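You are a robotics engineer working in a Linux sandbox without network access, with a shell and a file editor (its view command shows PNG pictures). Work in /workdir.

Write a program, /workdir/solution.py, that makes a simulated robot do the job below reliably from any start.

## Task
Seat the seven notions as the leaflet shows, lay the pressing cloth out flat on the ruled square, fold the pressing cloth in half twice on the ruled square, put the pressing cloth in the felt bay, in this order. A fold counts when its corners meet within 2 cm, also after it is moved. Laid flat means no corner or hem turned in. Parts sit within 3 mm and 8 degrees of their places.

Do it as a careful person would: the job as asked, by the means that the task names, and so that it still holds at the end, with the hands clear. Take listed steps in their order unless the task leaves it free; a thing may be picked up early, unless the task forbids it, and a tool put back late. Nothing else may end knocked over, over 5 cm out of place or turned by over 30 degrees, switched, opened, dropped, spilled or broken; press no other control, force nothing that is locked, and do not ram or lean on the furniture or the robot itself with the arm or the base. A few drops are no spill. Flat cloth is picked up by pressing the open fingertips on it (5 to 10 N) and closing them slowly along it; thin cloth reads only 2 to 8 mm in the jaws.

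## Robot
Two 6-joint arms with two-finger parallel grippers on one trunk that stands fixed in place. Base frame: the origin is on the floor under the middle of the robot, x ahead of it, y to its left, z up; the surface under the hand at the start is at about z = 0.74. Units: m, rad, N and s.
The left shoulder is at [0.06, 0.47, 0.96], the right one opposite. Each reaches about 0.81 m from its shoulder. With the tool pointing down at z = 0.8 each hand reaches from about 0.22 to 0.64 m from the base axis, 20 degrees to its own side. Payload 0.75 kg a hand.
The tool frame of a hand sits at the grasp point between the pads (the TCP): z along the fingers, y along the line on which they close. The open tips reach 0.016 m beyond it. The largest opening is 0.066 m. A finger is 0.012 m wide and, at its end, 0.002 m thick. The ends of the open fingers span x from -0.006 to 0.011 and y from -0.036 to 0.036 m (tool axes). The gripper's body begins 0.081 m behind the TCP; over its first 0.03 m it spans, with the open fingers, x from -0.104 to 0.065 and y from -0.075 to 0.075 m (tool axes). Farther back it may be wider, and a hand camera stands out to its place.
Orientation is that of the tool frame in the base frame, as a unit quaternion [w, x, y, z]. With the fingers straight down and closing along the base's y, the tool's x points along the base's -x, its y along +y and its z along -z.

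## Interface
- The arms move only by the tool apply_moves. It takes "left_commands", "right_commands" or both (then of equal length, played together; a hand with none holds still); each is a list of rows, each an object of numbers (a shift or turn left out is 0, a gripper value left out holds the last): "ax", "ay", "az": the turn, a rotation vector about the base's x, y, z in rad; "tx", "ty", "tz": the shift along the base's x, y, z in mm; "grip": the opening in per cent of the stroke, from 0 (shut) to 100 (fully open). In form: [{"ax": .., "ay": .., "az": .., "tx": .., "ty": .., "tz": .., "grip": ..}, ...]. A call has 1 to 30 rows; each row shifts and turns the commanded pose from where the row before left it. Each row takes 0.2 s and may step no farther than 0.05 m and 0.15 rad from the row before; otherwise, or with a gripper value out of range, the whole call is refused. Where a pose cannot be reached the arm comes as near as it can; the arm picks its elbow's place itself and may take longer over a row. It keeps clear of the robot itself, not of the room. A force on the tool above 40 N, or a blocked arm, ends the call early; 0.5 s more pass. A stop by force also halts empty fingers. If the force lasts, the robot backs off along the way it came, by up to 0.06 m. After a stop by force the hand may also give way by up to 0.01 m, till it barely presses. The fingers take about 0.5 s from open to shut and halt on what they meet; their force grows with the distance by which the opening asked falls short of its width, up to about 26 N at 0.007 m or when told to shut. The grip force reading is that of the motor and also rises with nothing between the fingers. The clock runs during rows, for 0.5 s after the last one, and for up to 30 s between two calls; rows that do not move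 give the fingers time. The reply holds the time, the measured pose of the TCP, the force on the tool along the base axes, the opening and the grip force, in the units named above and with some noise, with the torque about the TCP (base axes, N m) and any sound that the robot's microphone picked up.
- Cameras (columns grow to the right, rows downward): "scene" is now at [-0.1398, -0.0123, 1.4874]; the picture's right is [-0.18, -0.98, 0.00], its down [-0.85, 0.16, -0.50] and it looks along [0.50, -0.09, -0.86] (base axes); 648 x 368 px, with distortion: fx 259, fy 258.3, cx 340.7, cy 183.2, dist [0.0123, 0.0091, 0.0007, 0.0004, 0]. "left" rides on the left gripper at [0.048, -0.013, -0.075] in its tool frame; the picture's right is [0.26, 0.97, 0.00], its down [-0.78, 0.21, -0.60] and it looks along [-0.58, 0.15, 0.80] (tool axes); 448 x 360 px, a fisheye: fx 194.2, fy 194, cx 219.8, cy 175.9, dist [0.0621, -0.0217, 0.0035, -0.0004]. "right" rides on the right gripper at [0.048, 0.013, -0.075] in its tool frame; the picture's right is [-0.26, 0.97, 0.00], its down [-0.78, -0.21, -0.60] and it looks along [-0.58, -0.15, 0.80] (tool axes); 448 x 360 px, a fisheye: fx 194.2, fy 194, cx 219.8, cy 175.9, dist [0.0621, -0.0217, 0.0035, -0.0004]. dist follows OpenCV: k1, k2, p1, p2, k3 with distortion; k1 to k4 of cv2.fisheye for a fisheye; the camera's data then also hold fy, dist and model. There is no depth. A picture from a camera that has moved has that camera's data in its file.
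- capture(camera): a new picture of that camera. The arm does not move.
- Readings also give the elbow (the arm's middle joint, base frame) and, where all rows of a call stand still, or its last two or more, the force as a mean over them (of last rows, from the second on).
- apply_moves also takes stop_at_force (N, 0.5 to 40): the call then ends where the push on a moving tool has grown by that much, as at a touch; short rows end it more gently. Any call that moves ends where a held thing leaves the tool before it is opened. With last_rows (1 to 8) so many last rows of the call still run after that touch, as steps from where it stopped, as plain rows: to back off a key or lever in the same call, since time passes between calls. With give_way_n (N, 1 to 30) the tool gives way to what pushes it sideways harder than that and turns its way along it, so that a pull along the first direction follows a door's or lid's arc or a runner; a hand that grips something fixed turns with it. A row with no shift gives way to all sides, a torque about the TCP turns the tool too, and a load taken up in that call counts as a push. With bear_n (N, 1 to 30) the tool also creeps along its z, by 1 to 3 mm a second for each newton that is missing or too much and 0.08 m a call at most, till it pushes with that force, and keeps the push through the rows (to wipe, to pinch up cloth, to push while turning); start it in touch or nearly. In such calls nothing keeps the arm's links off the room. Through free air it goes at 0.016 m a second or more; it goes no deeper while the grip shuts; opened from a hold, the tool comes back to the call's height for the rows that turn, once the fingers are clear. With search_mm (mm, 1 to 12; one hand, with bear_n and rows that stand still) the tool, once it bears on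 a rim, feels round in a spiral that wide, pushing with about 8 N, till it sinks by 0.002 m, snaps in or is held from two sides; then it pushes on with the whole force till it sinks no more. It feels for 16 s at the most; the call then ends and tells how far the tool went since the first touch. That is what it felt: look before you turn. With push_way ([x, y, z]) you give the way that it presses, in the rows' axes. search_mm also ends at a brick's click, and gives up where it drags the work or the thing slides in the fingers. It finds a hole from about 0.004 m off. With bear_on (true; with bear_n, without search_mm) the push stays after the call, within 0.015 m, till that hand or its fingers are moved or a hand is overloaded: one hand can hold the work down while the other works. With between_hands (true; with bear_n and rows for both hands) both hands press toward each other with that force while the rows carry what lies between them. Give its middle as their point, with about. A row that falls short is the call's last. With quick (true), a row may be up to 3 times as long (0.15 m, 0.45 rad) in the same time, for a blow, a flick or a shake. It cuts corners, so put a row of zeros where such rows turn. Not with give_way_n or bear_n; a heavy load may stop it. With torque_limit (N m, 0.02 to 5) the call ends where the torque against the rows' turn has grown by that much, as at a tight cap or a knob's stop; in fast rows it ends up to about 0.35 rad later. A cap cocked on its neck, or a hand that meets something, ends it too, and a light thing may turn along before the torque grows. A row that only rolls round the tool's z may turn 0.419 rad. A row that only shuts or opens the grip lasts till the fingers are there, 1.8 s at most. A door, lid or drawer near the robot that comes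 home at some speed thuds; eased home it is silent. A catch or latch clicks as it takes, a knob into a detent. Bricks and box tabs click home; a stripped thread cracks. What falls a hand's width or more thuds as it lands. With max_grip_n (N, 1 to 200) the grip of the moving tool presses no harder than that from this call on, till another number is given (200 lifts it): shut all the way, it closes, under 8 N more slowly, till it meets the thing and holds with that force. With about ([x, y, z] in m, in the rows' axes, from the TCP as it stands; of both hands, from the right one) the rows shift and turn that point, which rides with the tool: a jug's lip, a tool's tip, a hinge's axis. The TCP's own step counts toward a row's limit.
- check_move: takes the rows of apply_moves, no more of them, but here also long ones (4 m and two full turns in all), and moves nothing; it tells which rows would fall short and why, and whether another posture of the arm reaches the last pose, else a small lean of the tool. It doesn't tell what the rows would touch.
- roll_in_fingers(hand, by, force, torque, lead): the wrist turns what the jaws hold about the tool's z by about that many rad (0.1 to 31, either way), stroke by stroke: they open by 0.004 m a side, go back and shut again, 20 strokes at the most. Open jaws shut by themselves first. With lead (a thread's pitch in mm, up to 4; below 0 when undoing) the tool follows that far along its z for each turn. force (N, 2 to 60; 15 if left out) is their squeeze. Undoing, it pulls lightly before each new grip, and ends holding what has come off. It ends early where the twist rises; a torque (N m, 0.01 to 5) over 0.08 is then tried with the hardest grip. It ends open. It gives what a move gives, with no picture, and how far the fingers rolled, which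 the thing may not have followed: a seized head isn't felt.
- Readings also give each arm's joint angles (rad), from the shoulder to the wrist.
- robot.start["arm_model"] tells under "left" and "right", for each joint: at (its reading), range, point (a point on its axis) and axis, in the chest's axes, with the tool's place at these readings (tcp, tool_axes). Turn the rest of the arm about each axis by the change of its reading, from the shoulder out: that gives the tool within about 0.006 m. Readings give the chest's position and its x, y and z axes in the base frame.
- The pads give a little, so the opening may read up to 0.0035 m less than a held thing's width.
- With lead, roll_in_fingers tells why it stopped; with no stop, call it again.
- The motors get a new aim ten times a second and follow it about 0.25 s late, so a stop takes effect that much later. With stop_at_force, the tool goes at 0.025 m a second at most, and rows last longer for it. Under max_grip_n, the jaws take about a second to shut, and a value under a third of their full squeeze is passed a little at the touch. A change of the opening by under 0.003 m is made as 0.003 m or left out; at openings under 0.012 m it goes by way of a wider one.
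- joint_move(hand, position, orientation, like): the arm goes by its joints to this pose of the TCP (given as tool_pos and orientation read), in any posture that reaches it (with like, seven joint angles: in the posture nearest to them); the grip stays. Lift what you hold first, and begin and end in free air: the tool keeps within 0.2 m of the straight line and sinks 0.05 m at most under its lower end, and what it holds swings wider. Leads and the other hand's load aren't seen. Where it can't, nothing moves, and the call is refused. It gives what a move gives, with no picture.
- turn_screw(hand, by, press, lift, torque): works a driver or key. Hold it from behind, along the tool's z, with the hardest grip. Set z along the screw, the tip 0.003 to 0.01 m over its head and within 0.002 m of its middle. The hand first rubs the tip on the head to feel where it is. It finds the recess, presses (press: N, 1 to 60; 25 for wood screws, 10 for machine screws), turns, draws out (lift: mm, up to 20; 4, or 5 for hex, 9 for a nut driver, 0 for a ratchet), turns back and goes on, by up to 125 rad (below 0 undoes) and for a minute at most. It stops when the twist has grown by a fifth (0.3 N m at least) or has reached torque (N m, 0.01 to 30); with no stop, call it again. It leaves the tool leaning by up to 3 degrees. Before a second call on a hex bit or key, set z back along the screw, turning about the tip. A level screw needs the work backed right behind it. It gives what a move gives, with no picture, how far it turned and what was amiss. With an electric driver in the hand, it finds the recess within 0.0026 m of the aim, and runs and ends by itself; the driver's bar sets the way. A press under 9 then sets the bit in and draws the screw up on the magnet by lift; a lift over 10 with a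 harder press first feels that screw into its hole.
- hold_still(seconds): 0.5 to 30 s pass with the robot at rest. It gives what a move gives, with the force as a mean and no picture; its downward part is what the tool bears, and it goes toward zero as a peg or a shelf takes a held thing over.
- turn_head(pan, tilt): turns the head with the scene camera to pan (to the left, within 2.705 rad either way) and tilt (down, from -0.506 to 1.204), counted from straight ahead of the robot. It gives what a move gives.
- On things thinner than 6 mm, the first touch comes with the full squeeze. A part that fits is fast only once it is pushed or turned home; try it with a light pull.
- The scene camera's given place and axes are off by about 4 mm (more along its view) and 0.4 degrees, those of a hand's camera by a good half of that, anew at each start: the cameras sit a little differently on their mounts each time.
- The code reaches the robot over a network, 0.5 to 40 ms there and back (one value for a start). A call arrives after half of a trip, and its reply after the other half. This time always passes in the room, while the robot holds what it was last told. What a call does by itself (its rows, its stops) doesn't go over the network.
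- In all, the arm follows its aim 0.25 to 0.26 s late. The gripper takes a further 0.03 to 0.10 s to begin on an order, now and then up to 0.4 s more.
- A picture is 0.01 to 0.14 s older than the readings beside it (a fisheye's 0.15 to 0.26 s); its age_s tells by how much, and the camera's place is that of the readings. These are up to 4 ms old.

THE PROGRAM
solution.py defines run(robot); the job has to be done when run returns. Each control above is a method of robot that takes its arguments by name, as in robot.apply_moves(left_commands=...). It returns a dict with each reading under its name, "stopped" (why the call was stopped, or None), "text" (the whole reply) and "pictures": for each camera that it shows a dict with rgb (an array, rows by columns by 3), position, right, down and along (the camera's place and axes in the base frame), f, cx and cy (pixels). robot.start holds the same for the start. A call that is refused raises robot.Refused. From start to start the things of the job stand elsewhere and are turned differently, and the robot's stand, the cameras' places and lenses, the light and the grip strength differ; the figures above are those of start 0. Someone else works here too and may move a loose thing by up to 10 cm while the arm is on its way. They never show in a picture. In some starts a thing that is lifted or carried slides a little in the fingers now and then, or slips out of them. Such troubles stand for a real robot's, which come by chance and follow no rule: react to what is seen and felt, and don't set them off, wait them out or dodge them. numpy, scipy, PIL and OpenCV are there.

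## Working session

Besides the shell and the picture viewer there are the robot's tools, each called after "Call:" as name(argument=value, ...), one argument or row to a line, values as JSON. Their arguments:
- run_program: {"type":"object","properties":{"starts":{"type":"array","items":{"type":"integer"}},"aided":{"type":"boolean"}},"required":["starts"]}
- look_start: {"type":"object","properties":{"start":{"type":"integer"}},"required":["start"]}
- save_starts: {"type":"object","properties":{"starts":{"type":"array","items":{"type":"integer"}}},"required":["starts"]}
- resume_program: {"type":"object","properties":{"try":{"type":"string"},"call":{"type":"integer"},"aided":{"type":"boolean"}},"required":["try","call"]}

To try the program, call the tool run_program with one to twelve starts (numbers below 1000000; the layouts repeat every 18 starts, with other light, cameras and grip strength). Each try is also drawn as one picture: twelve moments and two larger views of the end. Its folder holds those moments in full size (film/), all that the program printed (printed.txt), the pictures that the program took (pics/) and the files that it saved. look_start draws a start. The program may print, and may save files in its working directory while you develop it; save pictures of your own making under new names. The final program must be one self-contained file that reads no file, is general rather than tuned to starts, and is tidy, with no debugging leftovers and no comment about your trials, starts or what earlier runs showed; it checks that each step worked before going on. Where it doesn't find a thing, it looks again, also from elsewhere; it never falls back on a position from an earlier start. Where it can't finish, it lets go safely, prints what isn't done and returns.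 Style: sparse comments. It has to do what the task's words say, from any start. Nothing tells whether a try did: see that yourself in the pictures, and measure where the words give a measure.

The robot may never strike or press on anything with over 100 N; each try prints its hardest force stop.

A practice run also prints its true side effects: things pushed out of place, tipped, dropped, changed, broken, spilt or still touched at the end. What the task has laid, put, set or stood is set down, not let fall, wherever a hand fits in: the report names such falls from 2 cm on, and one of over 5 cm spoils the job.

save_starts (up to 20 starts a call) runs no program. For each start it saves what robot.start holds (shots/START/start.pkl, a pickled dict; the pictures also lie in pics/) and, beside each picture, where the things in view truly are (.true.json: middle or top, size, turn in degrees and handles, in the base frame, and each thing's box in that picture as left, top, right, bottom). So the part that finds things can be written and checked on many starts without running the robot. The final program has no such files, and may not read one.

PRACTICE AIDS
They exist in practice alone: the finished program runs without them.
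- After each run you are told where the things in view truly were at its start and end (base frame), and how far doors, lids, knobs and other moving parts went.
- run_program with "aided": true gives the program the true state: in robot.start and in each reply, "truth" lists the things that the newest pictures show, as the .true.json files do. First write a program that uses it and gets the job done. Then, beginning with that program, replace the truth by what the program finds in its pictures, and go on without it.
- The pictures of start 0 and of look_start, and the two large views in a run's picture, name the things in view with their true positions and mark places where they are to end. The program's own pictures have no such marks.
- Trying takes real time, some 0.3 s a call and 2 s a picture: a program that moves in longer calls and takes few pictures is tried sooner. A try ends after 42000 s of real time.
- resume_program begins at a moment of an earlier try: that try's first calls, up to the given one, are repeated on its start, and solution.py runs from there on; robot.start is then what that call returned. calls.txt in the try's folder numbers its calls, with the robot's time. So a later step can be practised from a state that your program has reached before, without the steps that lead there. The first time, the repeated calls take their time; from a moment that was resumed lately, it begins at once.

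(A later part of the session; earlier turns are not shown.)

Call:
resume_program(
  try="022_start3",
  call=112,
  aided=true,
)

```text
start 3: the program ran to its end; ended at 248 s after 33 calls; force stops 0; side effects: none; picture: runs/026_start3/film.png
truly, at the start (base frame, m): blue cotton reel middle [0.334, 0.115, 0.764], turned -46.0 degrees; red cotton reel middle [0.315, 0.236, 0.764], turned -20.0 degrees; black cotton reel middle [0.345, 0.179, 0.764], turned -22.0 degrees; tailors thimble middle [0.392, 0.263, 0.755], turned -48.0 degrees; round tape measure middle [0.455, 0.065, 0.751], turned -150.0 degrees; little pincushion middle [0.266, 0.125, 0.763], turned 104.0 degrees; chalk pen middle [0.252, 0.062, 0.776], turned -48.0 degrees; pressing cloth middle [0.52, 0.241, 0.756], its own corners [[0.473, 0.346, 0.741], [0.46, 0.2, 0.74], [0.578, 0.187, 0.741], [0.589, 0.336, 0.741]], 30% lying open; ruled square top [0.4, -0.18, 0.74], turned -90.0 degrees; felt bay top [0.475, -0.515, 0.748], turned -90.0 degrees; pink notions tray middle [0.312, 0.165, 0.746], turned -90.0 degrees; leaflet middle [0.701, -0.163, 0.873], turned -93.0 degrees; wooden fitting tray middle [0.41, -0.515, 0.758], turned -90.0 degrees
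truly, at the end (base frame, m): blue cotton reel middle [0.334, 0.115, 0.764], turned -46.0 degrees; red cotton reel middle [0.315, 0.236, 0.764], turned -20.0 degrees; black cotton reel middle [0.345, 0.179, 0.764], turned -22.0 degrees; tailors thimble middle [0.392, 0.263, 0.755], turned -48.0 degrees; round tape measure middle [0.433, 0.043, 0.751], turned -173.0 degrees; little pincushion middle [0.266, 0.125, 0.763], turned 104.0 degrees; chalk pen middle [0.252, 0.062, 0.776], turned -48.0 degrees; pressing cloth middle [0.383, -0.183, 0.742], its own corners [[0.521, -0.015, 0.746], [0.23, -0.05, 0.755], [0.263, -0.3, 0.741], [0.541, -0.307, 0.741]], 94% lying open; ruled square top [0.4, -0.18, 0.74], turned -90.0 degrees; felt bay top [0.475, -0.515, 0.748], turned -90.0 degrees; pink notions tray middle [0.312, 0.165, 0.746], turned -90.0 degrees; wooden fitting tray middle [0.41, -0.515, 0.758], turned -90.0 degrees
12 mid [[135, 154, 6], [-153, 137, 19], [-137, -118, 1], [139, -138, 1]] 0.94 0.76 [0.0, 0.0]
14 mid [[135, 154, 6], [-154, 137, 18], [-137, -118, 1], [139, -138, 1]] 0.94 0.76 [0.0, 0.0]
18 pressed [-158, 133, 16] 0.94
25 mid [[124, 163, 6], [-168, 135, 16], [-137, -119, 1], [141, -129, 1]] 0.94 0.76 [0.0, 0.0]
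   [call 26 stop] None ["left hand out of reach, approached as far as the arm can: row 2 (row 2: the arm would meet the robot's body; short by 0.004 m and 0.0 rad)"]
27 mid [[121, 165, 6], [-174, 137, 8], [-137, -119, 1], [141, -127, 1]] 0.94 0.759 [0.0, 0.0]
31 pressed [-170, 130, 15] 0.94
Traceback (most recent call last):
  File "solution.py", line 997, in devrun
    try: body(SPY)
         ~~~~^^^^^
  File "solution.py", line 1073, in body
    pinch(rig,{L:pose},0.05); DEV('mid')
    ~~~~~^^^^^^^^^^^^^^^^^^^
  File "solution.py", line 1028, in pinch
    r=_pinch(rig,poses,*a,**k)
  File "solution.py", line 837, in pinch
    above = {arm: pose.shifted(UP * 0.008) for arm, pose in poses.items()}
                  ^^^^^^^^^^^^
AttributeError: 'NoneType' object has no attribute 'shifted'
```

```bash
cd /workdir && python3 cu.py 026 : 4
```

```text
(no output)
```

View /workdir/view/a.png

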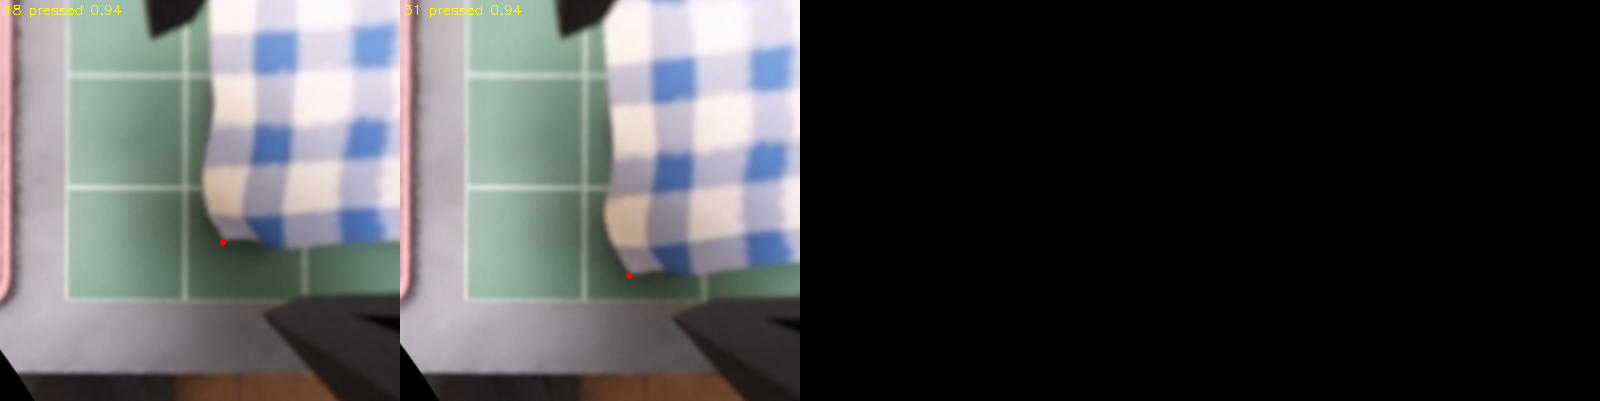

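```bash
cd /workdir && python3 - <<'E'
p='src/d_cloth_sight.py'; s=open(p).read()
s=s.replace('''class Corner:
    """A corner of the cloth; blue tells for each of its two hems whether it begins with a blue band."""

    def __init__(self, p, hems, blue, misfit):
        self.p, self.hems, self.blue, self.misfit = p, hems, blue, misfit
        self.inward = unit(unit(hems).sum(0))
''','''class Corner:
    """Where two hems meet; blue tells for each whether it begins with a blue band."""

    def __init__(self, p, hems, blue=(0, 0), misfit=0.0):
        self.p, self.hems, self.blue, self.misfit = p, hems, blue, misfit
        self.inward = unit(unit(hems).sum(0))
        self.tip = p

    @property
    def short(self):
        return (self.tip - self.p) @ self.inward
''')
s=s.replace('''        self.layers = np.dstack([self.cover, self.blue, self.seen, self.seen & self.on_mat]).astype(np.float32)
''','''        self.layers = np.dstack([self.cover, self.blue, self.seen, self.seen & self.on_mat]).astype(np.float32)
        rim = self.mask & ~ndimage.binary_erosion(self.mask)
        self.rim = plan.points[rim & ndimage.binary_erosion(self.seen & self.on_mat, iterations=2)]
        self.enclosed = len(self.rim) / max(rim.sum(), 1)

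    def sheet(self):
        """The four corners of spread or folded cloth: near left, near right, far right, far left."""
        if self.area < 0.012:
            return None
        box = cv2.boxPoints(cv2.minAreaRect((1e3 * self.plan.points[self.mask][:, :2]).astype(np.float32))) / 1e3
        box = np.c_[box, np.full(4, self.plan.z)]
        box = box[np.argsort([(bearing(self.mat.R.T @ (p - box.mean(0))) - np.pi / 2) % (2 * np.pi) for p in box])]
        corners = [self.square_corner(Corner(p, unit([box[(i + 1) % 4] - p, box[i - 1] - p]))) for i, p in enumerate(box)]
        return None if None in corners else corners

    def square_corner(self, guess):
        """Where the hems near a guessed corner would meet, and the tip that the cloth has there."""
        p, hems = guess.p, unit(guess.hems)
        for band in (0.04, 0.02, 0.012):
            along = np.linalg.solve(hems[:, :2].T, (self.rim - p)[:, :2].T)
            lines = []
            for u, v in (along, along[::-1]):
                near = (u > 0.035) & (u < 0.115) & (np.abs(v) < band) & (v < u - 0.01)
                if near.sum() < 8 or np.ptp(u[near]) < 0.02:
                    return None
                slope = np.cov(u[near], v[near])[0, 1] / (np.var(u[near]) + 0.007 ** 2)
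                lines.append((slope, v[near].mean() - slope * u[near].mean()))
            (a, b), (c, d) = lines
            p = p + np.linalg.solve([[1, -c], [-a, 1]], [d, b]) @ hems
            hems = unit(np.array([[1, a], [c, 1]]) @ hems)
        corner = Corner(p, hems)
        depth = (self.rim - p) @ corner.inward
        depth[length(self.rim - p) > 0.07] = 1
        corner.tip = self.rim[depth < depth.min() + 0.002].mean(0)
        return corner if depth.min() < 1 else None
''')
open(p,'w').write(s)
E
cat > sh.py <<'E'
from dev import *
# sheet overlays: sh.py RUNS tagprefixes [slice] [cols]
def draw(v,S=1.3):
    M=ClothMap(v,v.mat); C=M.sheet(); t=v.truth.get('pressing cloth')
    im=big(M.plan.draw(v)[::-1,::-1],S); H,W=M.mask.shape
    def px(p): return tuple(int(z) for z in ((np.array([W,H])-0.5-M.plan.index(p))*S))
    if t and 'ruled square' in v.truth:
        for c in t['own_corners']: cv2.circle(im,px(np.array(c)+v.mat.p-v.truth['ruled square']['top']),3,(255,120,0),-1)
    for i,c in enumerate(C or []):
        for h in c.hems: cv2.line(im,px(c.p),px(c.p+0.06*h),(255,0,0),1)
        cv2.circle(im,px(c.tip),2,(0,0,0),-1)
        cv2.putText(im,f'{1e3*c.short:.0f}',px(c.p-0.02*c.inward+[0,0.012,0]),0,0.5,(0,0,0),1)
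        cv2.putText(im,f'{1e3*length(c.p-C[i-1].p):.0f}',px((c.p+C[i-1].p)/2+[0,0.02,0]),0,0.5,(200,0,0),2)
    return label(im,f'{v.call} {v.tag[:22]} {M.area/0.09:.2f} ({t["lies_open"] if t else ""}) enc {M.enclosed:.2f}')
if __name__=='__main__':
    V=[v for r in sys.argv[1].split(',') for v in views(r) if v.tag.startswith(tuple(sys.argv[2].split(',')))]
    if len(sys.argv)>3: V=eval('V['+sys.argv[3]+']')
    show('a',montage([draw(v) for v in V],int(sys.argv[4]) if len(sys.argv)>4 else 4,1.0))
E
python3 sh.py 016_start3,016_start11,022,024,025 laid
```

```text
(no output)
```

View /workdir/view/a.png

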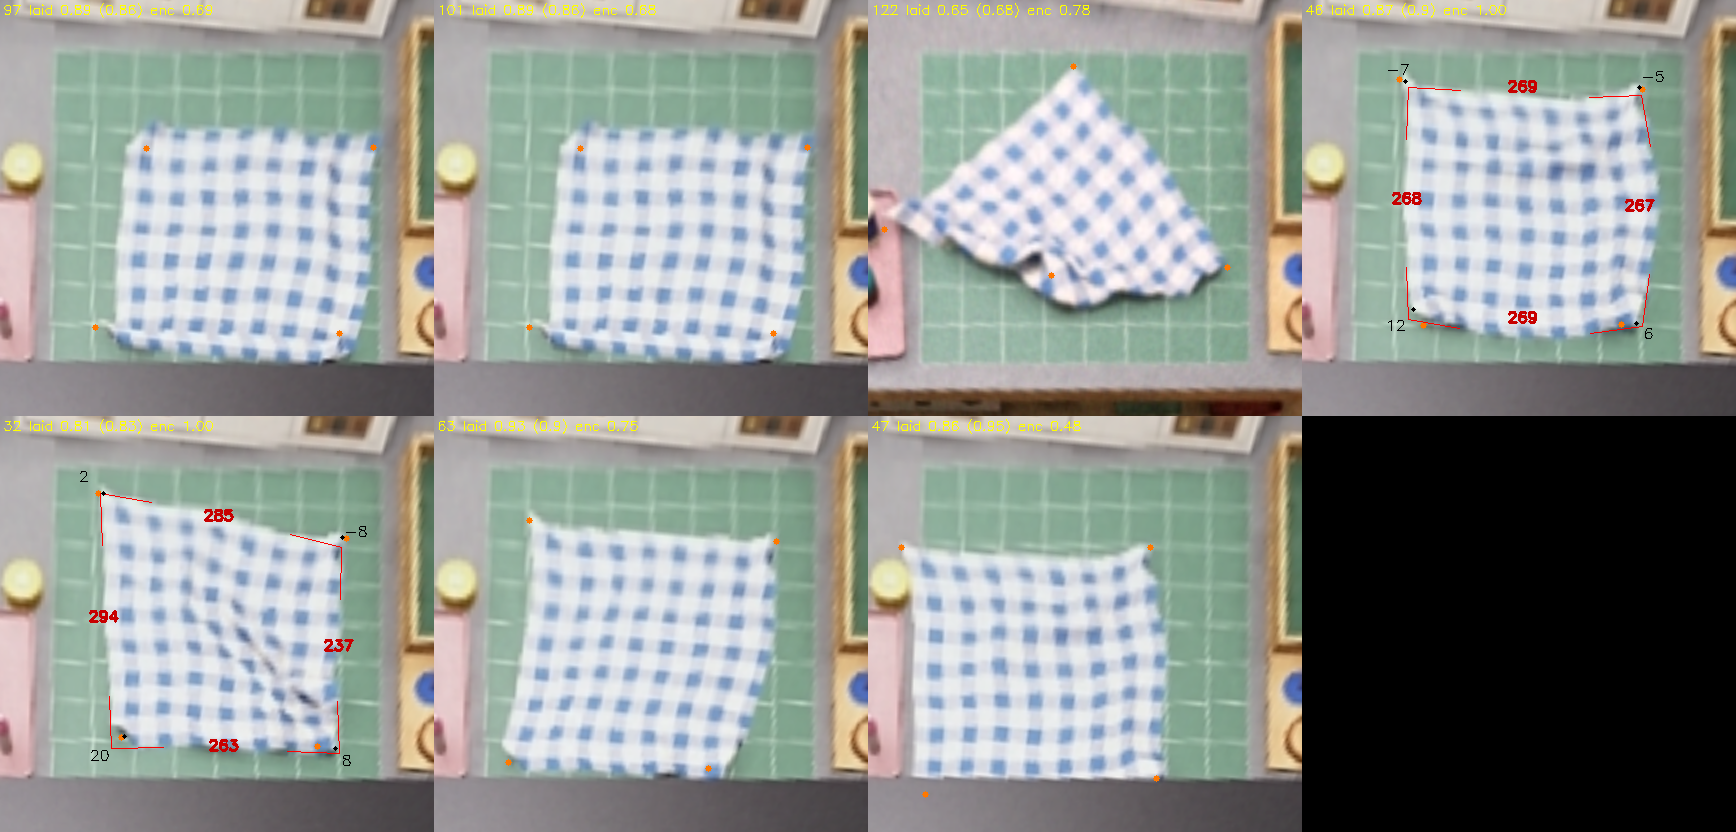

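```bash
cd /workdir && cat > e16.py <<'E'
import re
def ok(rig,arm,pose):
    cmd=arm.nominal(arm.solve(pose,arm.q))[0]; tw=arm.reading.twist_to(cmd)
    rep=rig.robot.check_move(**{arm.name+'_commands':[dict(zip(("tx","ty","tz","ax","ay","az"),map(float,tw*[1e3,1e3,1e3,1,1,1])))]})
    return rep['text']
def body(robot):
    rig,L,R=resume(robot); m=rig.mat
    rig.go(L,L.over([0.32,-0.02,0.85]))
    print(ok(rig,L,touching(np.array([0.3,-0.02,TABLE]),-0.8,0)))
    print(ok(rig,L,touching(np.array([0.2,-0.02,TABLE]),-0.8,0)))
    for yaw in (0,-30,-45,-60,-90,-135,45):
        out=[]
        for lean in (-15,0,15,30):
            lo,hi=0.18,0.34
            for k in range(5):
                x=(lo+hi)/2; t=ok(rig,L,touching(np.array([x,0.05,TABLE]),np.radians(yaw),np.radians(lean)))
                if 'short by' in t: lo=x
                else: hi=x
            P=touching(np.array([hi,0.05,TABLE]),np.radians(yaw),np.radians(lean))
            out.append((round(hi*1e3),round(float(1e3*clearance(P,0.05,[PLATFORM])))))
        print(yaw,out)
E
./x.sh e16.py 022_start3
```

```text
(no output)
```

Call:
resume_program(
  try="022_start3",
  call=112,
  aided=true,
)

```text
start 3: the program ran to its end; ended at 212 s after 145 calls; force stops 0; side effects: none; picture: runs/027_start3/film.png
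truly, at the start (base frame, m): blue cotton reel middle [0.334, 0.115, 0.764], turned -46.0 degrees; red cotton reel middle [0.315, 0.236, 0.764], turned -20.0 degrees; black cotton reel middle [0.345, 0.179, 0.764], turned -22.0 degrees; tailors thimble middle [0.392, 0.263, 0.755], turned -48.0 degrees; round tape measure middle [0.455, 0.065, 0.751], turned -150.0 degrees; little pincushion middle [0.266, 0.125, 0.763], turned 104.0 degrees; chalk pen middle [0.252, 0.062, 0.776], turned -48.0 degrees; pressing cloth middle [0.52, 0.241, 0.756], its own corners [[0.473, 0.346, 0.741], [0.46, 0.2, 0.74], [0.578, 0.187, 0.741], [0.589, 0.336, 0.741]], 30% lying open; ruled square top [0.4, -0.18, 0.74], turned -90.0 degrees; felt bay top [0.475, -0.515, 0.748], turned -90.0 degrees; pink notions tray middle [0.312, 0.165, 0.746], turned -90.0 degrees; leaflet middle [0.701, -0.163, 0.873], turned -93.0 degrees; wooden fitting tray middle [0.41, -0.515, 0.758], turned -90.0 degrees
truly, at the end (base frame, m): blue cotton reel middle [0.334, 0.115, 0.764], turned -46.0 degrees; red cotton reel middle [0.315, 0.236, 0.764], turned -20.0 degrees; black cotton reel middle [0.345, 0.179, 0.764], turned -22.0 degrees; tailors thimble middle [0.392, 0.263, 0.755], turned -48.0 degrees; round tape measure middle [0.433, 0.043, 0.751], turned -173.0 degrees; little pincushion middle [0.266, 0.125, 0.763], turned 104.0 degrees; chalk pen middle [0.252, 0.062, 0.776], turned -48.0 degrees; pressing cloth middle [0.394, -0.192, 0.744], its own corners [[0.547, -0.042, 0.753], [0.264, -0.07, 0.76], [0.265, -0.298, 0.744], [0.536, -0.323, 0.741]], 90% lying open; ruled square top [0.4, -0.18, 0.74], turned -90.0 degrees; felt bay top [0.475, -0.515, 0.748], turned -90.0 degrees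; pink notions tray middle [0.312, 0.165, 0.746], turned -90.0 degrees; wooden fitting tray middle [0.41, -0.515, 0.758], turned -90.0 degrees; leaflet middle [0.701, -0.163, 0.873], turned -93.0 degrees
every row is in reach
left hand would fall short: row 1 (row 1: the arm would meet the robot's body; short by 0.036 m and 0.07 rad; no clear posture reaches the last pose from here; it does with the tool turned by [0.0, 0.524, 0.0] rad about the base axes)
0 [(190, 11), (235, 3), (270, 14), (285, 12)]
-30 [(210, 8), (235, 2), (265, -16), (280, -17)]
-45 [(215, -1), (230, -2), (265, -16), (280, -17)]
-60 [(230, 3), (230, -7), (265, -14), (280, -8)]
-90 [(255, 8), (225, -12), (255, 8), (265, 18)]
-135 [(285, -28), (235, -7), (220, -7), (210, -1)]
45 [(220, 4), (230, -2), (255, -16), (275, -22)]
```

```bash
cd /workdir && sed -i 's/np.radians(np.arange(0, 39, 3.8))/np.radians(np.arange(-19, 39, 3.8))/; s/clearance(pose, width, solids) > 0.008/clearance(pose, width, solids) > 0.005/' src/g_cloth.py && cat >> common.py <<'E'
def own(rig,i=None):
    C=np.array(SPY.truth['pressing cloth']['own_corners'])-SPY.truth['ruled square']['top']+rig.mat.p
    return C if i is None else C[i]
def sides(rig):
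    C=own(rig); return (1e3*length((C-np.roll(C,-1,0))[:,:2])).round().tolist()
E
cat > e15.py <<'E'
def body(robot):
    rig,L,R=resume(robot); m=rig.mat
    inward=unit([1,-1,0]); tip=own(rig,1)
    p=at_height(tip,TABLE)+inward*(0.022-0.7*(tip[2]-TABLE))
    pose=pinch_pose(L,p,bearing(inward),0.05,surroundings(rig)); hover(rig,{L:pose})
    pinch(rig,{L:pose},0.05); DEV('mid')
    rig.move({L:L.pose.shifted(-UP*0.015-inward*0.0+[0.01,0.04,0])},0.01); rig.let_go([L],0.04); closeup(rig,L,p,'pinched'); closeup(rig,R,m([-0.13,-0.1,0]),'dragged')
    rig.park(L,R); DEV('laid'); print(sides(rig))
    a=own(rig,0)+[-0.03,-0.03,0]; a[2]=TABLE; b=a+[0.02,0.02,0]
    put(rig,L,tip_pose(L,a),5); rig.play({L:[tip_pose(L,p) for p in np.linspace(a,b,6)]},loads=5)
    closeup(rig,R,m([-0.12,-0.09,0]),'dragged')
    inward=unit([1,1,0]); tip=own(rig,2)
    p=at_height(tip,TABLE)+inward*0.022
    pose=pinch_pose(R,p,bearing(inward),0.05,surroundings(rig)); hover(rig,{R:pose})
    pinch(rig,{R:pose},0.05,0.01); DEV('mid')
    rig.move({L:L.pose.shifted(UP*0.04)},0.01)
    rig.move({R:R.pose.shifted([-0.03,-0.06,-0.005])},0.01); rig.let_go([R],0.04); closeup(rig,R,p+[-0.02,-0.05,0],'pinched')
    rig.park(L,R); DEV('laid'); print(sides(rig))
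    mark(rig,'wiped')
E
sed -i 's/PICS=True/PICS=False/' common.py; ./x.sh e15.py 022_start3
```

```text
(no output)
```

Call:
resume_program(
  try="022_start3",
  call=112,
  aided=true,
)

```text
start 3: the program ran to its end; ended at 290 s after 42 calls; force stops 0; side effects: none; picture: runs/028_start3/film.png
truly, at the start (base frame, m): blue cotton reel middle [0.334, 0.115, 0.764], turned -46.0 degrees; red cotton reel middle [0.315, 0.236, 0.764], turned -20.0 degrees; black cotton reel middle [0.345, 0.179, 0.764], turned -22.0 degrees; tailors thimble middle [0.392, 0.263, 0.755], turned -48.0 degrees; round tape measure middle [0.455, 0.065, 0.751], turned -150.0 degrees; little pincushion middle [0.266, 0.125, 0.763], turned 104.0 degrees; chalk pen middle [0.252, 0.062, 0.776], turned -48.0 degrees; pressing cloth middle [0.52, 0.241, 0.756], its own corners [[0.473, 0.346, 0.741], [0.46, 0.2, 0.74], [0.578, 0.187, 0.741], [0.589, 0.336, 0.741]], 30% lying open; ruled square top [0.4, -0.18, 0.74], turned -90.0 degrees; felt bay top [0.475, -0.515, 0.748], turned -90.0 degrees; pink notions tray middle [0.312, 0.165, 0.746], turned -90.0 degrees; leaflet middle [0.701, -0.163, 0.873], turned -93.0 degrees; wooden fitting tray middle [0.41, -0.515, 0.758], turned -90.0 degrees
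truly, at the end (base frame, m): blue cotton reel middle [0.334, 0.115, 0.764], turned -46.0 degrees; red cotton reel middle [0.315, 0.236, 0.764], turned -20.0 degrees; black cotton reel middle [0.345, 0.179, 0.764], turned -22.0 degrees; tailors thimble middle [0.392, 0.263, 0.755], turned -48.0 degrees; round tape measure middle [0.433, 0.043, 0.751], turned -173.0 degrees; little pincushion middle [0.266, 0.125, 0.763], turned 104.0 degrees; chalk pen middle [0.252, 0.062, 0.776], turned -48.0 degrees; pressing cloth middle [0.347, -0.203, 0.743], its own corners [[0.505, -0.048, 0.745], [0.225, -0.095, 0.756], [0.217, -0.355, 0.748], [0.48, -0.34, 0.741]], 88% lying open; ruled square top [0.4, -0.18, 0.74], turned -90.0 degrees; felt bay top [0.475, -0.515, 0.748], turned -90.0 degrees; wooden fitting tray middle [0.41, -0.515, 0.758], turned -90.0 degrees; pink notions tray middle [0.312, 0.165, 0.746], turned -90.0 degrees
8 pinch left [-130.  103.    0.] yaw -45 lean 0 drift [4. 6. 9.] w 0.0017 True
9 mid [[134, 153, 6], [-124, 108, 28], [-135, -114, 0], [136, -142, 1]] 0.89 0.772 [0.0017, 0.0296]
15 pinched [-131, 149, 15] 0.93
18 dragged [-151, -103, 1] 0.93
20 laid [[146, 152, 8], [-131, 149, 15], [-151, -103, 1], [111, -136, 1]] 0.93 0.76 [0.0656, 0.0656]
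[277.0, 253.0, 264.0, 290.0]
27 dragged [-151, -103, 1] 0.95
33 pinch right [-134.  -88.    0.] yaw 45 lean 0 drift [ 3.  5. 12.] w 0.002 True
34 mid [[158, 169, 4], [-129, 149, 16], [-157, -111, 22], [105, -126, 1]] 0.89 0.771 [0.0, 0.002]
40 pinched [-183, -175, 8] 0.88
42 laid [[105, 132, 5], [-175, 85, 16], [-183, -175, 8], [80, -160, 1]] 0.88 0.76 [0.0, 0.066]
[284.0, 260.0, 263.0, 293.0]
== call 42 t 290.1 wiped
```

```bash
cd /workdir && python3 cu.py 028 : 3
```

```text
(no output)
```

View /workdir/view/a.png

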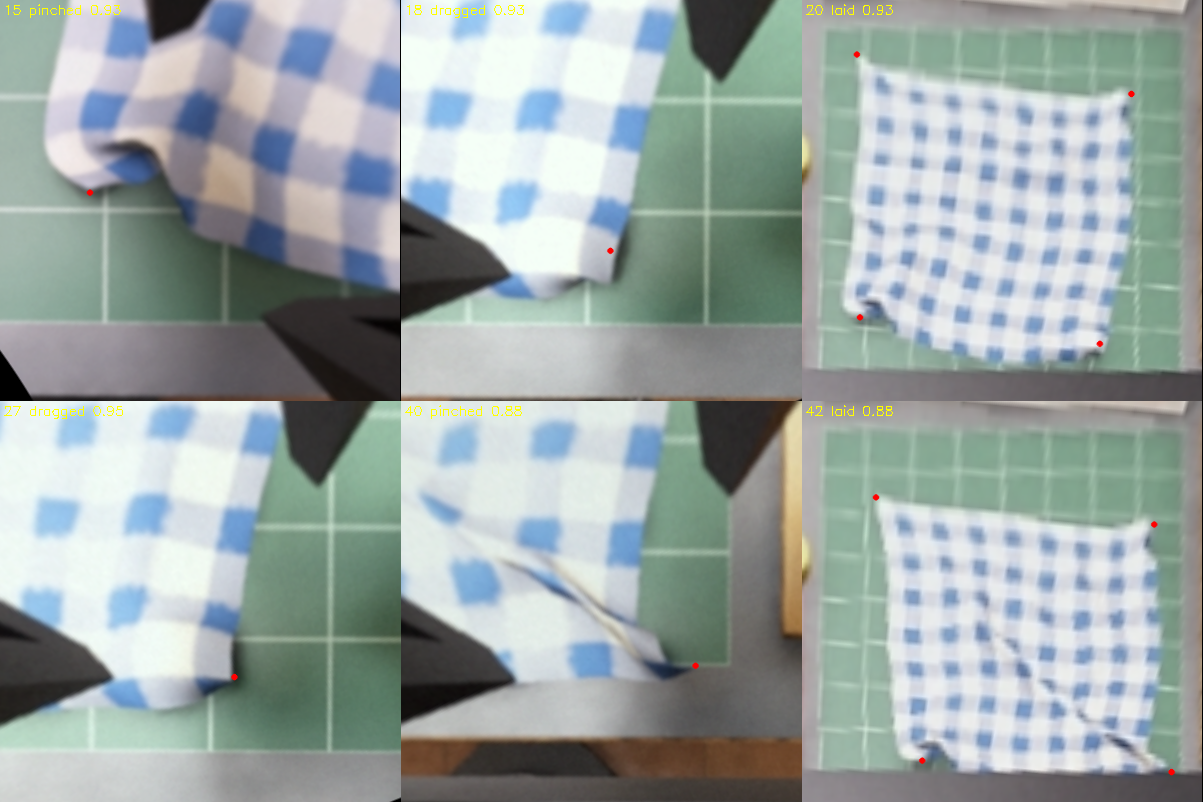

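```bash
cd /workdir && cat > e17.py <<'E'
def slide_pile(rig):
    mat=rig.mat
    for attempt in range(4):
        checks=find_checks(survey(rig).view,mat); local=mat.local(checks)[:,:2]
        if local[:,1].max()<0.13: return
        lead=np.percentile(local[:,1],3); front=local[local[:,1]<lead+0.06]
        p=mat([(front[:,0].min()+front[:,0].max())/2,lead+0.025,0])
        arm=rig.left if p[1]>0.05 else rig.right
        end=mat([0.0,max(lead+0.025-(local[:,1].max()-0.09),-0.14),0])
        route=[p]+([mat([0.09,0.16,0])] if mat.local(p)[1]>0.2 else [])+[end]
        pts=np.concatenate([np.linspace(a,b,int(length(b-a)/0.012)+2)[1:] for a,b in zip(route,route[1:])])
        pts=[q for q in pts if length(arm.lean_to_reach(q+UP*TIP))<0.45]
        put(rig,arm,tip_pose(arm,p+UP*0.002),4,0.0)
        rig.play({arm:[tip_pose(arm,q+UP*0.002) for q in pts]},loads=4); print(arm.name,arm.force); DEV('mid')
        rig.move({arm:arm.pose.shifted(UP*0.05)},0.02)
def body(robot):
    rig,L,R=resume(robot)
    slide_pile(rig); mark(rig,'slid')
    C=survey(rig).corners(); print([(c.blue,round(c.misfit,2),(1e3*rig.mat.local(c.p)[:2]).round()) for c in C])
    ok=take_two_corners(rig,C); print('took',ok); mark(rig,'took')
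    if ok: lay_out(rig)
    rig.let_go(rig.arms,0.03); rig.park(L,R); DEV('laid'); print(sides(rig)); mark(rig,'laid')
E
python3 - <<'E'
p='/workdir/src/g_cloth.py'; s=open(p).read()
s=s.replace('HALF_HOLD = 0.131','HALF_HOLD = 0.125')
s=s.replace("(-way * 0.17, 0.31, inward)]","(-way * 0.19, 0.30, inward)]")
s=s.replace("[(-0.17, 0.285), (-0.09, 0.235), (0.0,0.15),(0.11, 0.035), (0.125, 0.012)]","[(-0.19, 0.27), (-0.1, 0.225), (0.0,0.14),(0.1, 0.03), (0.135, 0.01)]")
open(p,'w').write(s)
E
./x.sh e17.py 016_start3
```

```text
(no output)
```

Call:
resume_program(
  try="016_start3",
  call=28,
  aided=true,
)

```text
start 3: the program ran to its end; ended at 124 s after 49 calls; force stops 0; side effects: none; picture: runs/029_start3/film.png
truly, at the start (base frame, m): blue cotton reel middle [0.334, 0.115, 0.764], turned -46.0 degrees; red cotton reel middle [0.315, 0.236, 0.764], turned -20.0 degrees; black cotton reel middle [0.345, 0.179, 0.764], turned -22.0 degrees; tailors thimble middle [0.392, 0.263, 0.755], turned -48.0 degrees; round tape measure middle [0.455, 0.065, 0.751], turned -150.0 degrees; little pincushion middle [0.266, 0.125, 0.763], turned 104.0 degrees; chalk pen middle [0.252, 0.062, 0.776], turned -48.0 degrees; pressing cloth middle [0.52, 0.241, 0.756], its own corners [[0.473, 0.346, 0.741], [0.46, 0.2, 0.74], [0.578, 0.187, 0.741], [0.589, 0.336, 0.741]], 30% lying open; ruled square top [0.4, -0.18, 0.74], turned -90.0 degrees; felt bay top [0.475, -0.515, 0.748], turned -90.0 degrees; pink notions tray middle [0.312, 0.165, 0.746], turned -90.0 degrees; leaflet middle [0.701, -0.163, 0.873], turned -93.0 degrees; wooden fitting tray middle [0.41, -0.515, 0.758], turned -90.0 degrees
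truly, at the end (base frame, m): blue cotton reel middle [0.334, 0.115, 0.764], turned -46.0 degrees; red cotton reel middle [0.315, 0.236, 0.764], turned -20.0 degrees; black cotton reel middle [0.345, 0.179, 0.764], turned -22.0 degrees; tailors thimble middle [0.392, 0.263, 0.755], turned -48.0 degrees; round tape measure middle [0.452, 0.059, 0.751], turned -156.0 degrees; little pincushion middle [0.266, 0.125, 0.763], turned 104.0 degrees; chalk pen middle [0.252, 0.062, 0.776], turned -48.0 degrees; pressing cloth middle [0.439, -0.198, 0.746], its own corners [[0.531, -0.01, 0.741], [0.398, -0.166, 0.749], [0.384, -0.346, 0.742], [0.599, -0.264, 0.741]], 70% lying open; ruled square top [0.4, -0.18, 0.74], turned -90.0 degrees; felt bay top [0.475, -0.515, 0.748], turned -90.0 degrees; wooden fitting tray middle [0.41, -0.515, 0.758], turned -90.0 degrees; pink notions tray middle [0.312, 0.165, 0.746], turned -90.0 degrees
left [ 6.  -6.1  6.8]
11 mid [[84, 460, 1], [76, 262, 0], [171, 170, 1], [195, 399, 4]] 0.5 0.785 [0.0, 0.066]
right [ 8.5  3.1 -5.1]
22 mid [[145, 300, 1], [65, 127, 4], [110, -28, 1], [224, 181, 25]] 0.53 0.786 [0.0, 0.0]
right [ 7.2  3.4 -6.2]
32 mid [[129, 178, 1], [0, 14, 8], [20, -171, 2], [207, -33, 15]] 0.69 0.768 [0.0, 0.0]
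right [8.1 2.4 0.7]
43 mid [[131, 170, 1], [-2, 14, 9], [-12, -168, 2], [199, -82, 6]] 0.69 0.766 [0.0, 0.0]
== call 44 t 117.8 slid
[((0, 0), np.float64(0.29), array([132., 170.])), ((0, 0), np.float64(1.29), array([173.,  51.]))]
took False
== call 47 t 122.2 took
49 laid [[131, 170, 1], [-2, 14, 9], [-16, -166, 2], [199, -84, 1]] 0.7 0.766 [0.0299, 0.0299]
[205.0, 181.0, 230.0, 263.0]
== call 49 t 124.2 laid
```

```bash
cd /workdir && python3 cs.py 029
```

```text
(no output)
```

View /workdir/view/a.png

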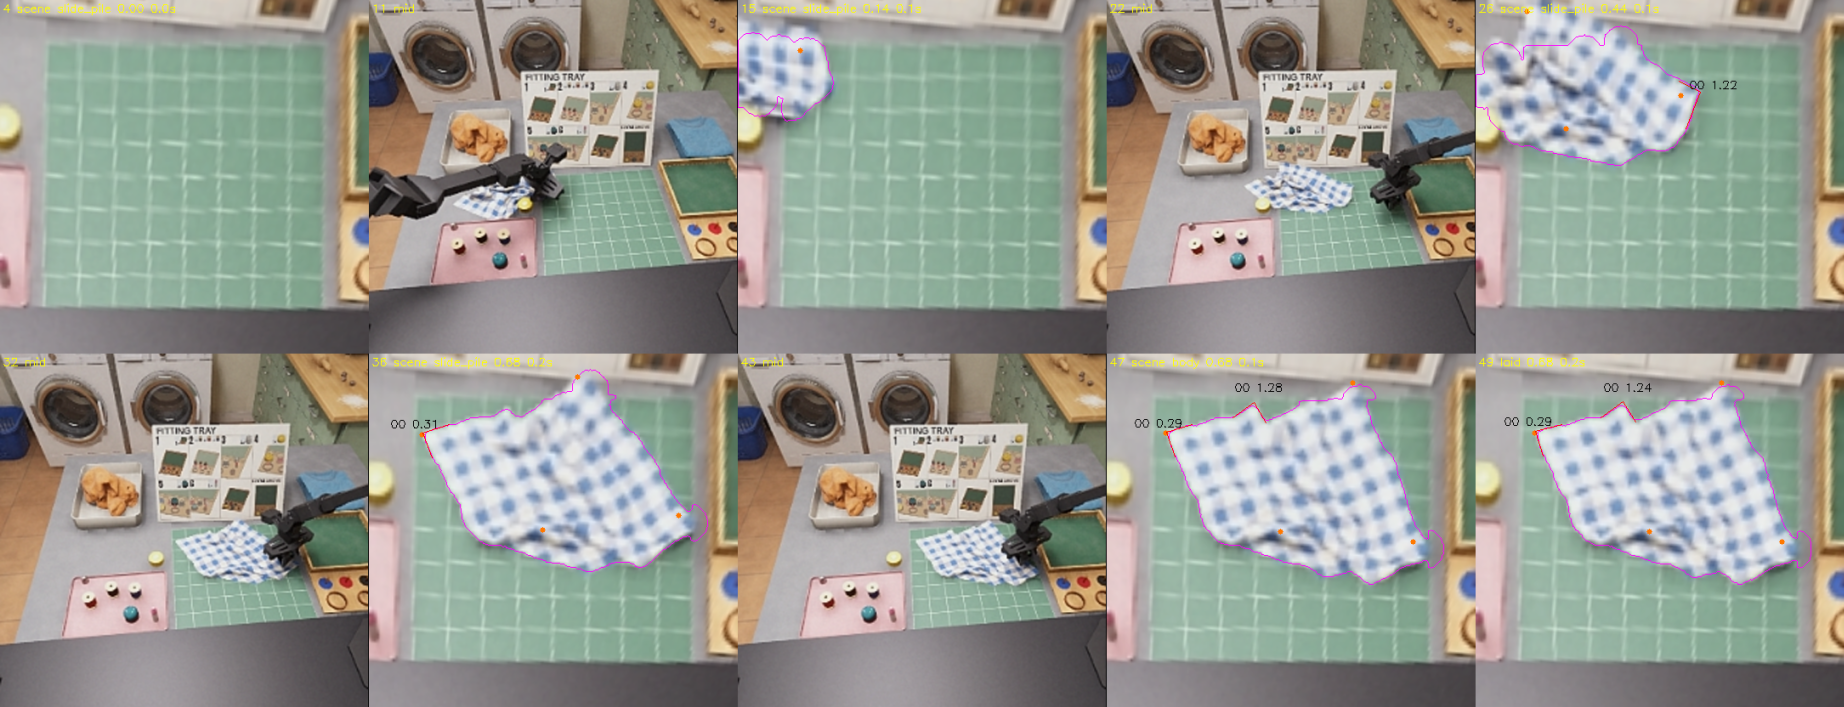

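```bash
cd /workdir && python3 - <<'E'
p='/workdir/src/g_cloth.py'; s=open(p).read()
a=s.index('def drag_onto_mat'); b=s.index('def held_at')
s=s[:a]+'''def fingertip(arm, p):
    """The pose in which the shut fingers end at p."""
    lean = arm.lean_to_reach(p + UP * TIP) - np.clip((0.26 - p[0]) / 0.04, 0, 1) * np.array([0.25, 0])
    R = tool_axes(arm.outward(p), lean)
    return Pose(p - R @ [0.001, 0, TIP] + UP * 0.005 * np.sin(length(lean)), R)


def can_touch(arm, p):
    return length(arm.lean_to_reach(p + UP * TIP)) < 0.6 and p[0] > 0.21


def put_finger(rig, arm, p, load=6.0):
    pose = fingertip(arm, p)
    rig.go(arm, [arm.pose.shifted(UP * np.clip(0.84 - arm.pose.p[2], 0, 0.2)), pose.shifted(UP * 0.08),
                 pose.shifted(UP * 0.03)], width=0.0, within=0.003)
    return rig.play({arm: [pose.shifted(UP * z) for z in (0.022, 0.012, 0.005, 0.001, 0, 0)]},
                    loads=np.array([0, 0, 0, 0, 0.5, 1]) * load)


def stroke(rig, arm, route, load=6.0, step=0.012):
    points = np.concatenate([np.linspace(a, b, int(length(b - a) / step) + 2)[1:] for a, b in zip(route, route[1:])])
    poses = [fingertip(arm, p) for p in itertools.takewhile(lambda p: can_touch(arm, p), points)]
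    return bool(poses) and rig.play({arm: poses}, loads=load)


def lift(rig, *arms, by=0.05):
    rig.move({arm: arm.pose.shifted(UP * by) for arm in arms}, 0.02)


def slide(rig, route):
    """Draws the cloth along under a fingertip, with the arm that gets farthest and pulls rather than pushes."""
    def ease(arm):
        points = np.linspace(route[0], route[-1], 12)
        reached = len(list(itertools.takewhile(lambda p: can_touch(arm, p), points)))
        return reached - length(arm.lean_to_reach(route[-1] + UP * TIP))

    arm = max(rig.arms, key=ease)
    if can_touch(arm, route[0]):
        rig.park(*(other for other in rig.arms if other is not arm))
        if put_finger(rig, arm, route[0]):
            stroke(rig, arm, route)
        lift(rig, arm)


def bring_onto_mat(rig):
    """Slides the cloth by its leading side until it lies in the middle of the ruled square."""
    mat = rig.mat
    for _ in range(8):
        view = survey(rig)
        checks = find_checks(view.view, mat)
        if checks is None:
            continue
        local = mat.local(checks)[:, :2]
        low, high = local.min(0), local.max(0)
        shift = [0, rig.cloth_y] - (low + high) / 2
        if (np.maximum(high, -low) < MAT / 2 - 0.025).all() or length(shift) < 0.015:
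            return view
        across = np.abs((local - local.mean(0)) @ [shift[1], -shift[0]]) / length(shift)
        depth = local @ unit(shift)
        lane = across < max(0.03, across.min() + 0.01)
        start = local[lane & (depth > depth[lane].max() - 0.025)].mean(0) - 0.008 * unit(shift)
        end = np.clip(start + shift, -MAT / 2 + 0.035, MAT / 2 - 0.035)
        gate = [[0.09, 0.15]] if start[1] > 0.2 else []
        slide(rig, [mat([x, y, 0]) for x, y in [start] + gate + [end]])
    raise Failed("the cloth could not be brought onto the ruled square")


'''+s[b:]
open(p,'w').write(s)
E
cat > e17.py <<'E'
def body(robot):
    rig,L,R=resume(robot)
    C=bring_onto_mat(rig).corners(); mark(rig,'slid'); print([(c.blue,round(c.misfit,2),(1e3*rig.mat.local(c.p)[:2]).round()) for c in C])
    ok=take_two_corners(rig,C); print('took',ok); mark(rig,'took')
    if ok: lay_out(rig)
    rig.let_go(rig.arms,0.03); rig.park(L,R); DEV('laid'); print(sides(rig)); mark(rig,'laid')
E
./x.sh e17.py 016_start3
```

```text
(no output)
```

Call:
resume_program(
  try="016_start3",
  call=28,
  aided=true,
)

```text
start 3: the program ran to its end; ended at 138 s after 51 calls; force stops 0; side effects: none; picture: runs/030_start3/film.png
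truly, at the start (base frame, m): blue cotton reel middle [0.334, 0.115, 0.764], turned -46.0 degrees; red cotton reel middle [0.315, 0.236, 0.764], turned -20.0 degrees; black cotton reel middle [0.345, 0.179, 0.764], turned -22.0 degrees; tailors thimble middle [0.392, 0.263, 0.755], turned -48.0 degrees; round tape measure middle [0.455, 0.065, 0.751], turned -150.0 degrees; little pincushion middle [0.266, 0.125, 0.763], turned 104.0 degrees; chalk pen middle [0.252, 0.062, 0.776], turned -48.0 degrees; pressing cloth middle [0.52, 0.241, 0.756], its own corners [[0.473, 0.346, 0.741], [0.46, 0.2, 0.74], [0.578, 0.187, 0.741], [0.589, 0.336, 0.741]], 30% lying open; ruled square top [0.4, -0.18, 0.74], turned -90.0 degrees; felt bay top [0.475, -0.515, 0.748], turned -90.0 degrees; pink notions tray middle [0.312, 0.165, 0.746], turned -90.0 degrees; leaflet middle [0.701, -0.163, 0.873], turned -93.0 degrees; wooden fitting tray middle [0.41, -0.515, 0.758], turned -90.0 degrees
truly, at the end (base frame, m): blue cotton reel middle [0.334, 0.115, 0.764], turned -46.0 degrees; red cotton reel middle [0.315, 0.236, 0.764], turned -20.0 degrees; black cotton reel middle [0.345, 0.179, 0.764], turned -22.0 degrees; tailors thimble middle [0.392, 0.263, 0.755], turned -48.0 degrees; round tape measure middle [0.438, 0.035, 0.751], turned 169.0 degrees; little pincushion middle [0.266, 0.125, 0.763], turned 104.0 degrees; chalk pen middle [0.252, 0.062, 0.776], turned -48.0 degrees; pressing cloth middle [0.458, -0.043, 0.746], its own corners [[0.501, 0.162, 0.759], [0.366, -0.019, 0.741], [0.406, -0.24, 0.741], [0.61, -0.099, 0.741]], 81% lying open; ruled square top [0.4, -0.18, 0.74], turned -90.0 degrees; felt bay top [0.475, -0.515, 0.748], turned -90.0 degrees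; wooden fitting tray middle [0.41, -0.515, 0.758], turned -90.0 degrees; pink notions tray middle [0.312, 0.165, 0.746], turned -90.0 degrees
== call 32 t 103.9 slid
[((0, 0), np.float64(0.41), array([ 42., 185.])), ((0, 1), np.float64(0.57), array([172.,  75.]))]
   [call 42 stop] stopped in row 3 (left hand): the held thing left the tool; the commanded pose is now the measured one []
44 pinch left [ 38. 165.   2.] yaw -102 lean 15 drift [ 1. -1. 17.] w 0.002 True
took False
== call 48 t 132.0 took
51 laid [[101, 342, 19], [-34, 161, 1], [6, -60, 1], [210, 81, 1]] 0.81 0.768 [0.0299, 0.0299]
[226.0, 225.0, 248.0, 283.0]
== call 51 t 138.4 laid
```

```bash
cd /workdir && python3 cs.py 030
```

```text
(no output)
```

View /workdir/view/a.png

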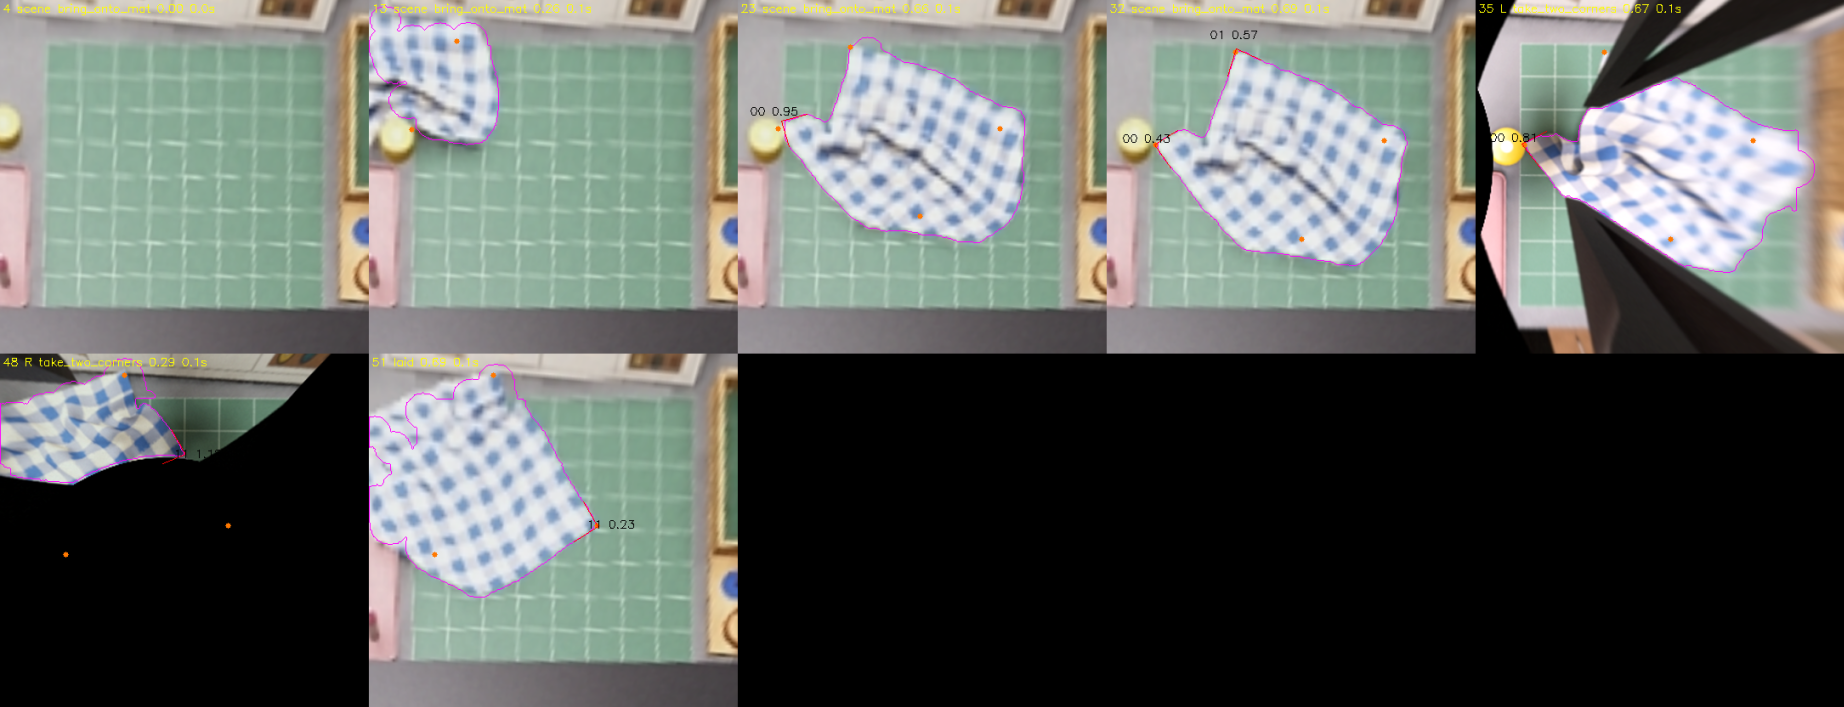

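```bash
cd /workdir && python3 - <<'E'
p='/workdir/src/g_cloth.py'; s=open(p).read()
a=s.index('def bring_onto_mat'); b=s.index('def held_at')
s=s[:a]+'''def shift_cloth(rig, local, shift):
    """Slides the cloth, known by points on it in the mat's frame, by its leading side."""
    across = np.abs((local - local.mean(0)) @ [shift[1], -shift[0]]) / length(shift)
    depth = local @ unit(shift)
    lane = across < max(0.03, across.min() + 0.01)
    start = local[lane & (depth > depth[lane].max() - 0.025)].mean(0) - 0.008 * unit(shift)
    end = np.clip(start + shift, [-0.17, 2 * rig.cloth_y - 0.17], [0.16, 0.2])
    gate = [[0.09, 0.15]] if start[1] > 0.22 else []
    slide(rig, [rig.mat([x, y, 0]) for x, y in [start] + gate + [end]])


def bring_onto_mat(rig, middle, within):
    for _ in range(8):
        cloth = survey(rig)
        checks = find_checks(cloth.view, rig.mat)
        if checks is not None:
            local = rig.mat.local(checks)[:, :2]
            shift = np.add(middle, [0, rig.cloth_y]) - (local.min(0) + local.max(0)) / 2
            if length(shift) < within:
                return cloth
            shift_cloth(rig, local, shift * (1 + 0.015 / length(shift)))
    raise Failed("the cloth could not be brought onto the ruled square")


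'''+s[b:]
a=s.index('def take_two_corners'); b=s.index('def lay_out')
s=s[:a]+'''def choose_pair(rig, corners):
    """Two neighbouring corners for the left and right hand, and the shift that brings both within reach."""
    solids, options = surroundings(rig), []
    shifts = sorted(lattice(*[np.arange(-0.09, 0.091, 0.03)] * 2, [0]), key=length)
    for pair in itertools.permutations(corners[:4], 2):
        a, b = pair
        if length(a.p - b.p) > CLOTH + 0.015 or a.p[1] < b.p[1] - 0.04:
            continue
        for shift in shifts:
            moved = [Corner(corner.p + shift, corner.hems) for corner in pair]
            if length(shift) and any((np.abs(rig.mat.local(c.p)[:2]) > MAT / 2 - 0.02).any() for c in moved):
                continue
            poses = [corner_pose(arm, corner, solids) for arm, corner in zip(rig.arms, moved)]
            if None not in poses:
                cost = a.misfit + b.misfit + poses[0].cost + poses[1].cost + 0.7 * (not a.next_to(b)) + 6 * length(shift)
                options.append((cost, a, b, shift))
                break
    return min(options, key=lambda option: option[0])[1:] if options else None


def take_corner(rig, arm, corner, solids):
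    for _ in range(4):
        pose = corner_pose(arm, corner, solids) or arm.over(at_height(corner.p, TABLE + TIP))
        hover(rig, {arm: pose})
        seen = corner_near(rig, arm, corner.p, 0.09)
        if seen is None:
            return False
        moved, corner = length(seen.p - corner.p), seen
        pose = corner_pose(arm, corner, solids)
        if moved > 0.035:
            continue
        if pose is None:
            return False
        if pinch(rig, {arm: pose}, 0.05):
            arm.twist = yaw_and_lean(pose.R)[0] - bearing(corner.inward)
            return True
    return False


def take_two_corners(rig, a, b):
    """Takes the corners one after the other; the first is lifted aside to make room for the other hand."""
    orders = []
    for (first, own), (second, other) in itertools.permutations(zip(rig.arms, (a, b))):
        aside = other.p + 0.235 * unit(unit(own.p - other.p) + [0, 1.2 * first.side, 0])
        if length(a.p - b.p) > 0.235 and a.p[1] - b.p[1] > 0.19:
            aside = own.p
        orders.append((length(aside - rig.mat.p), first, own, aside, second, other))
    _, first, own, aside, second, other = min(orders, key=lambda order: order[0])
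    if not take_corner(rig, first, own, surroundings(rig)):
        return False
    if aside is not own.p:
        yaw = yaw_and_lean(first.pose.R)[0]
        rig.move({first: [first.over(p + UP * 0.06, yaw) for p in (own.p, aside)]}, 0.015)
    return take_corner(rig, second, other, surroundings(rig) + [first.solid()]) and holds_cloth(first)


'''+s[b:]
s=s.replace('''def lay_out(rig):
    way = rig.way
''','''def lay_out(rig, way):
''')
open(p,'w').write(s)
E
cat > e17.py <<'E'
def body(robot):
    rig,L,R=begin(robot) if 'STATE' not in globals() else resume(robot)
    cloth=bring_onto_mat(rig,[-0.025,-0.02],0.025); mark(rig,'slid')
    for k in range(3):
        C=cloth.corners(); print([(c.blue,round(float(c.misfit),2),(1e3*rig.mat.local(c.p)[:2]).round().tolist()) for c in C])
        a,b,shift=choose_pair(rig,C); print(shift)
        if not length(shift): break
        shift_cloth(rig,rig.mat.local(cloth.plan.points[cloth.mask])[:,:2],shift[:2]*1.3); cloth=survey(rig)
    ok=take_two_corners(rig,a,b); print('took',ok); mark(rig,'took')
    if ok: lay_out(rig,1 if np.cross(b.p - a.p, a.inward + b.inward)[2] < 0 else -1)
    rig.let_go(rig.arms,0.03); rig.park(L,R); DEV('laid'); print(sides(rig)); mark(rig,'laid')
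E
./x.sh e17.py 030
```

```text
(no output)
```

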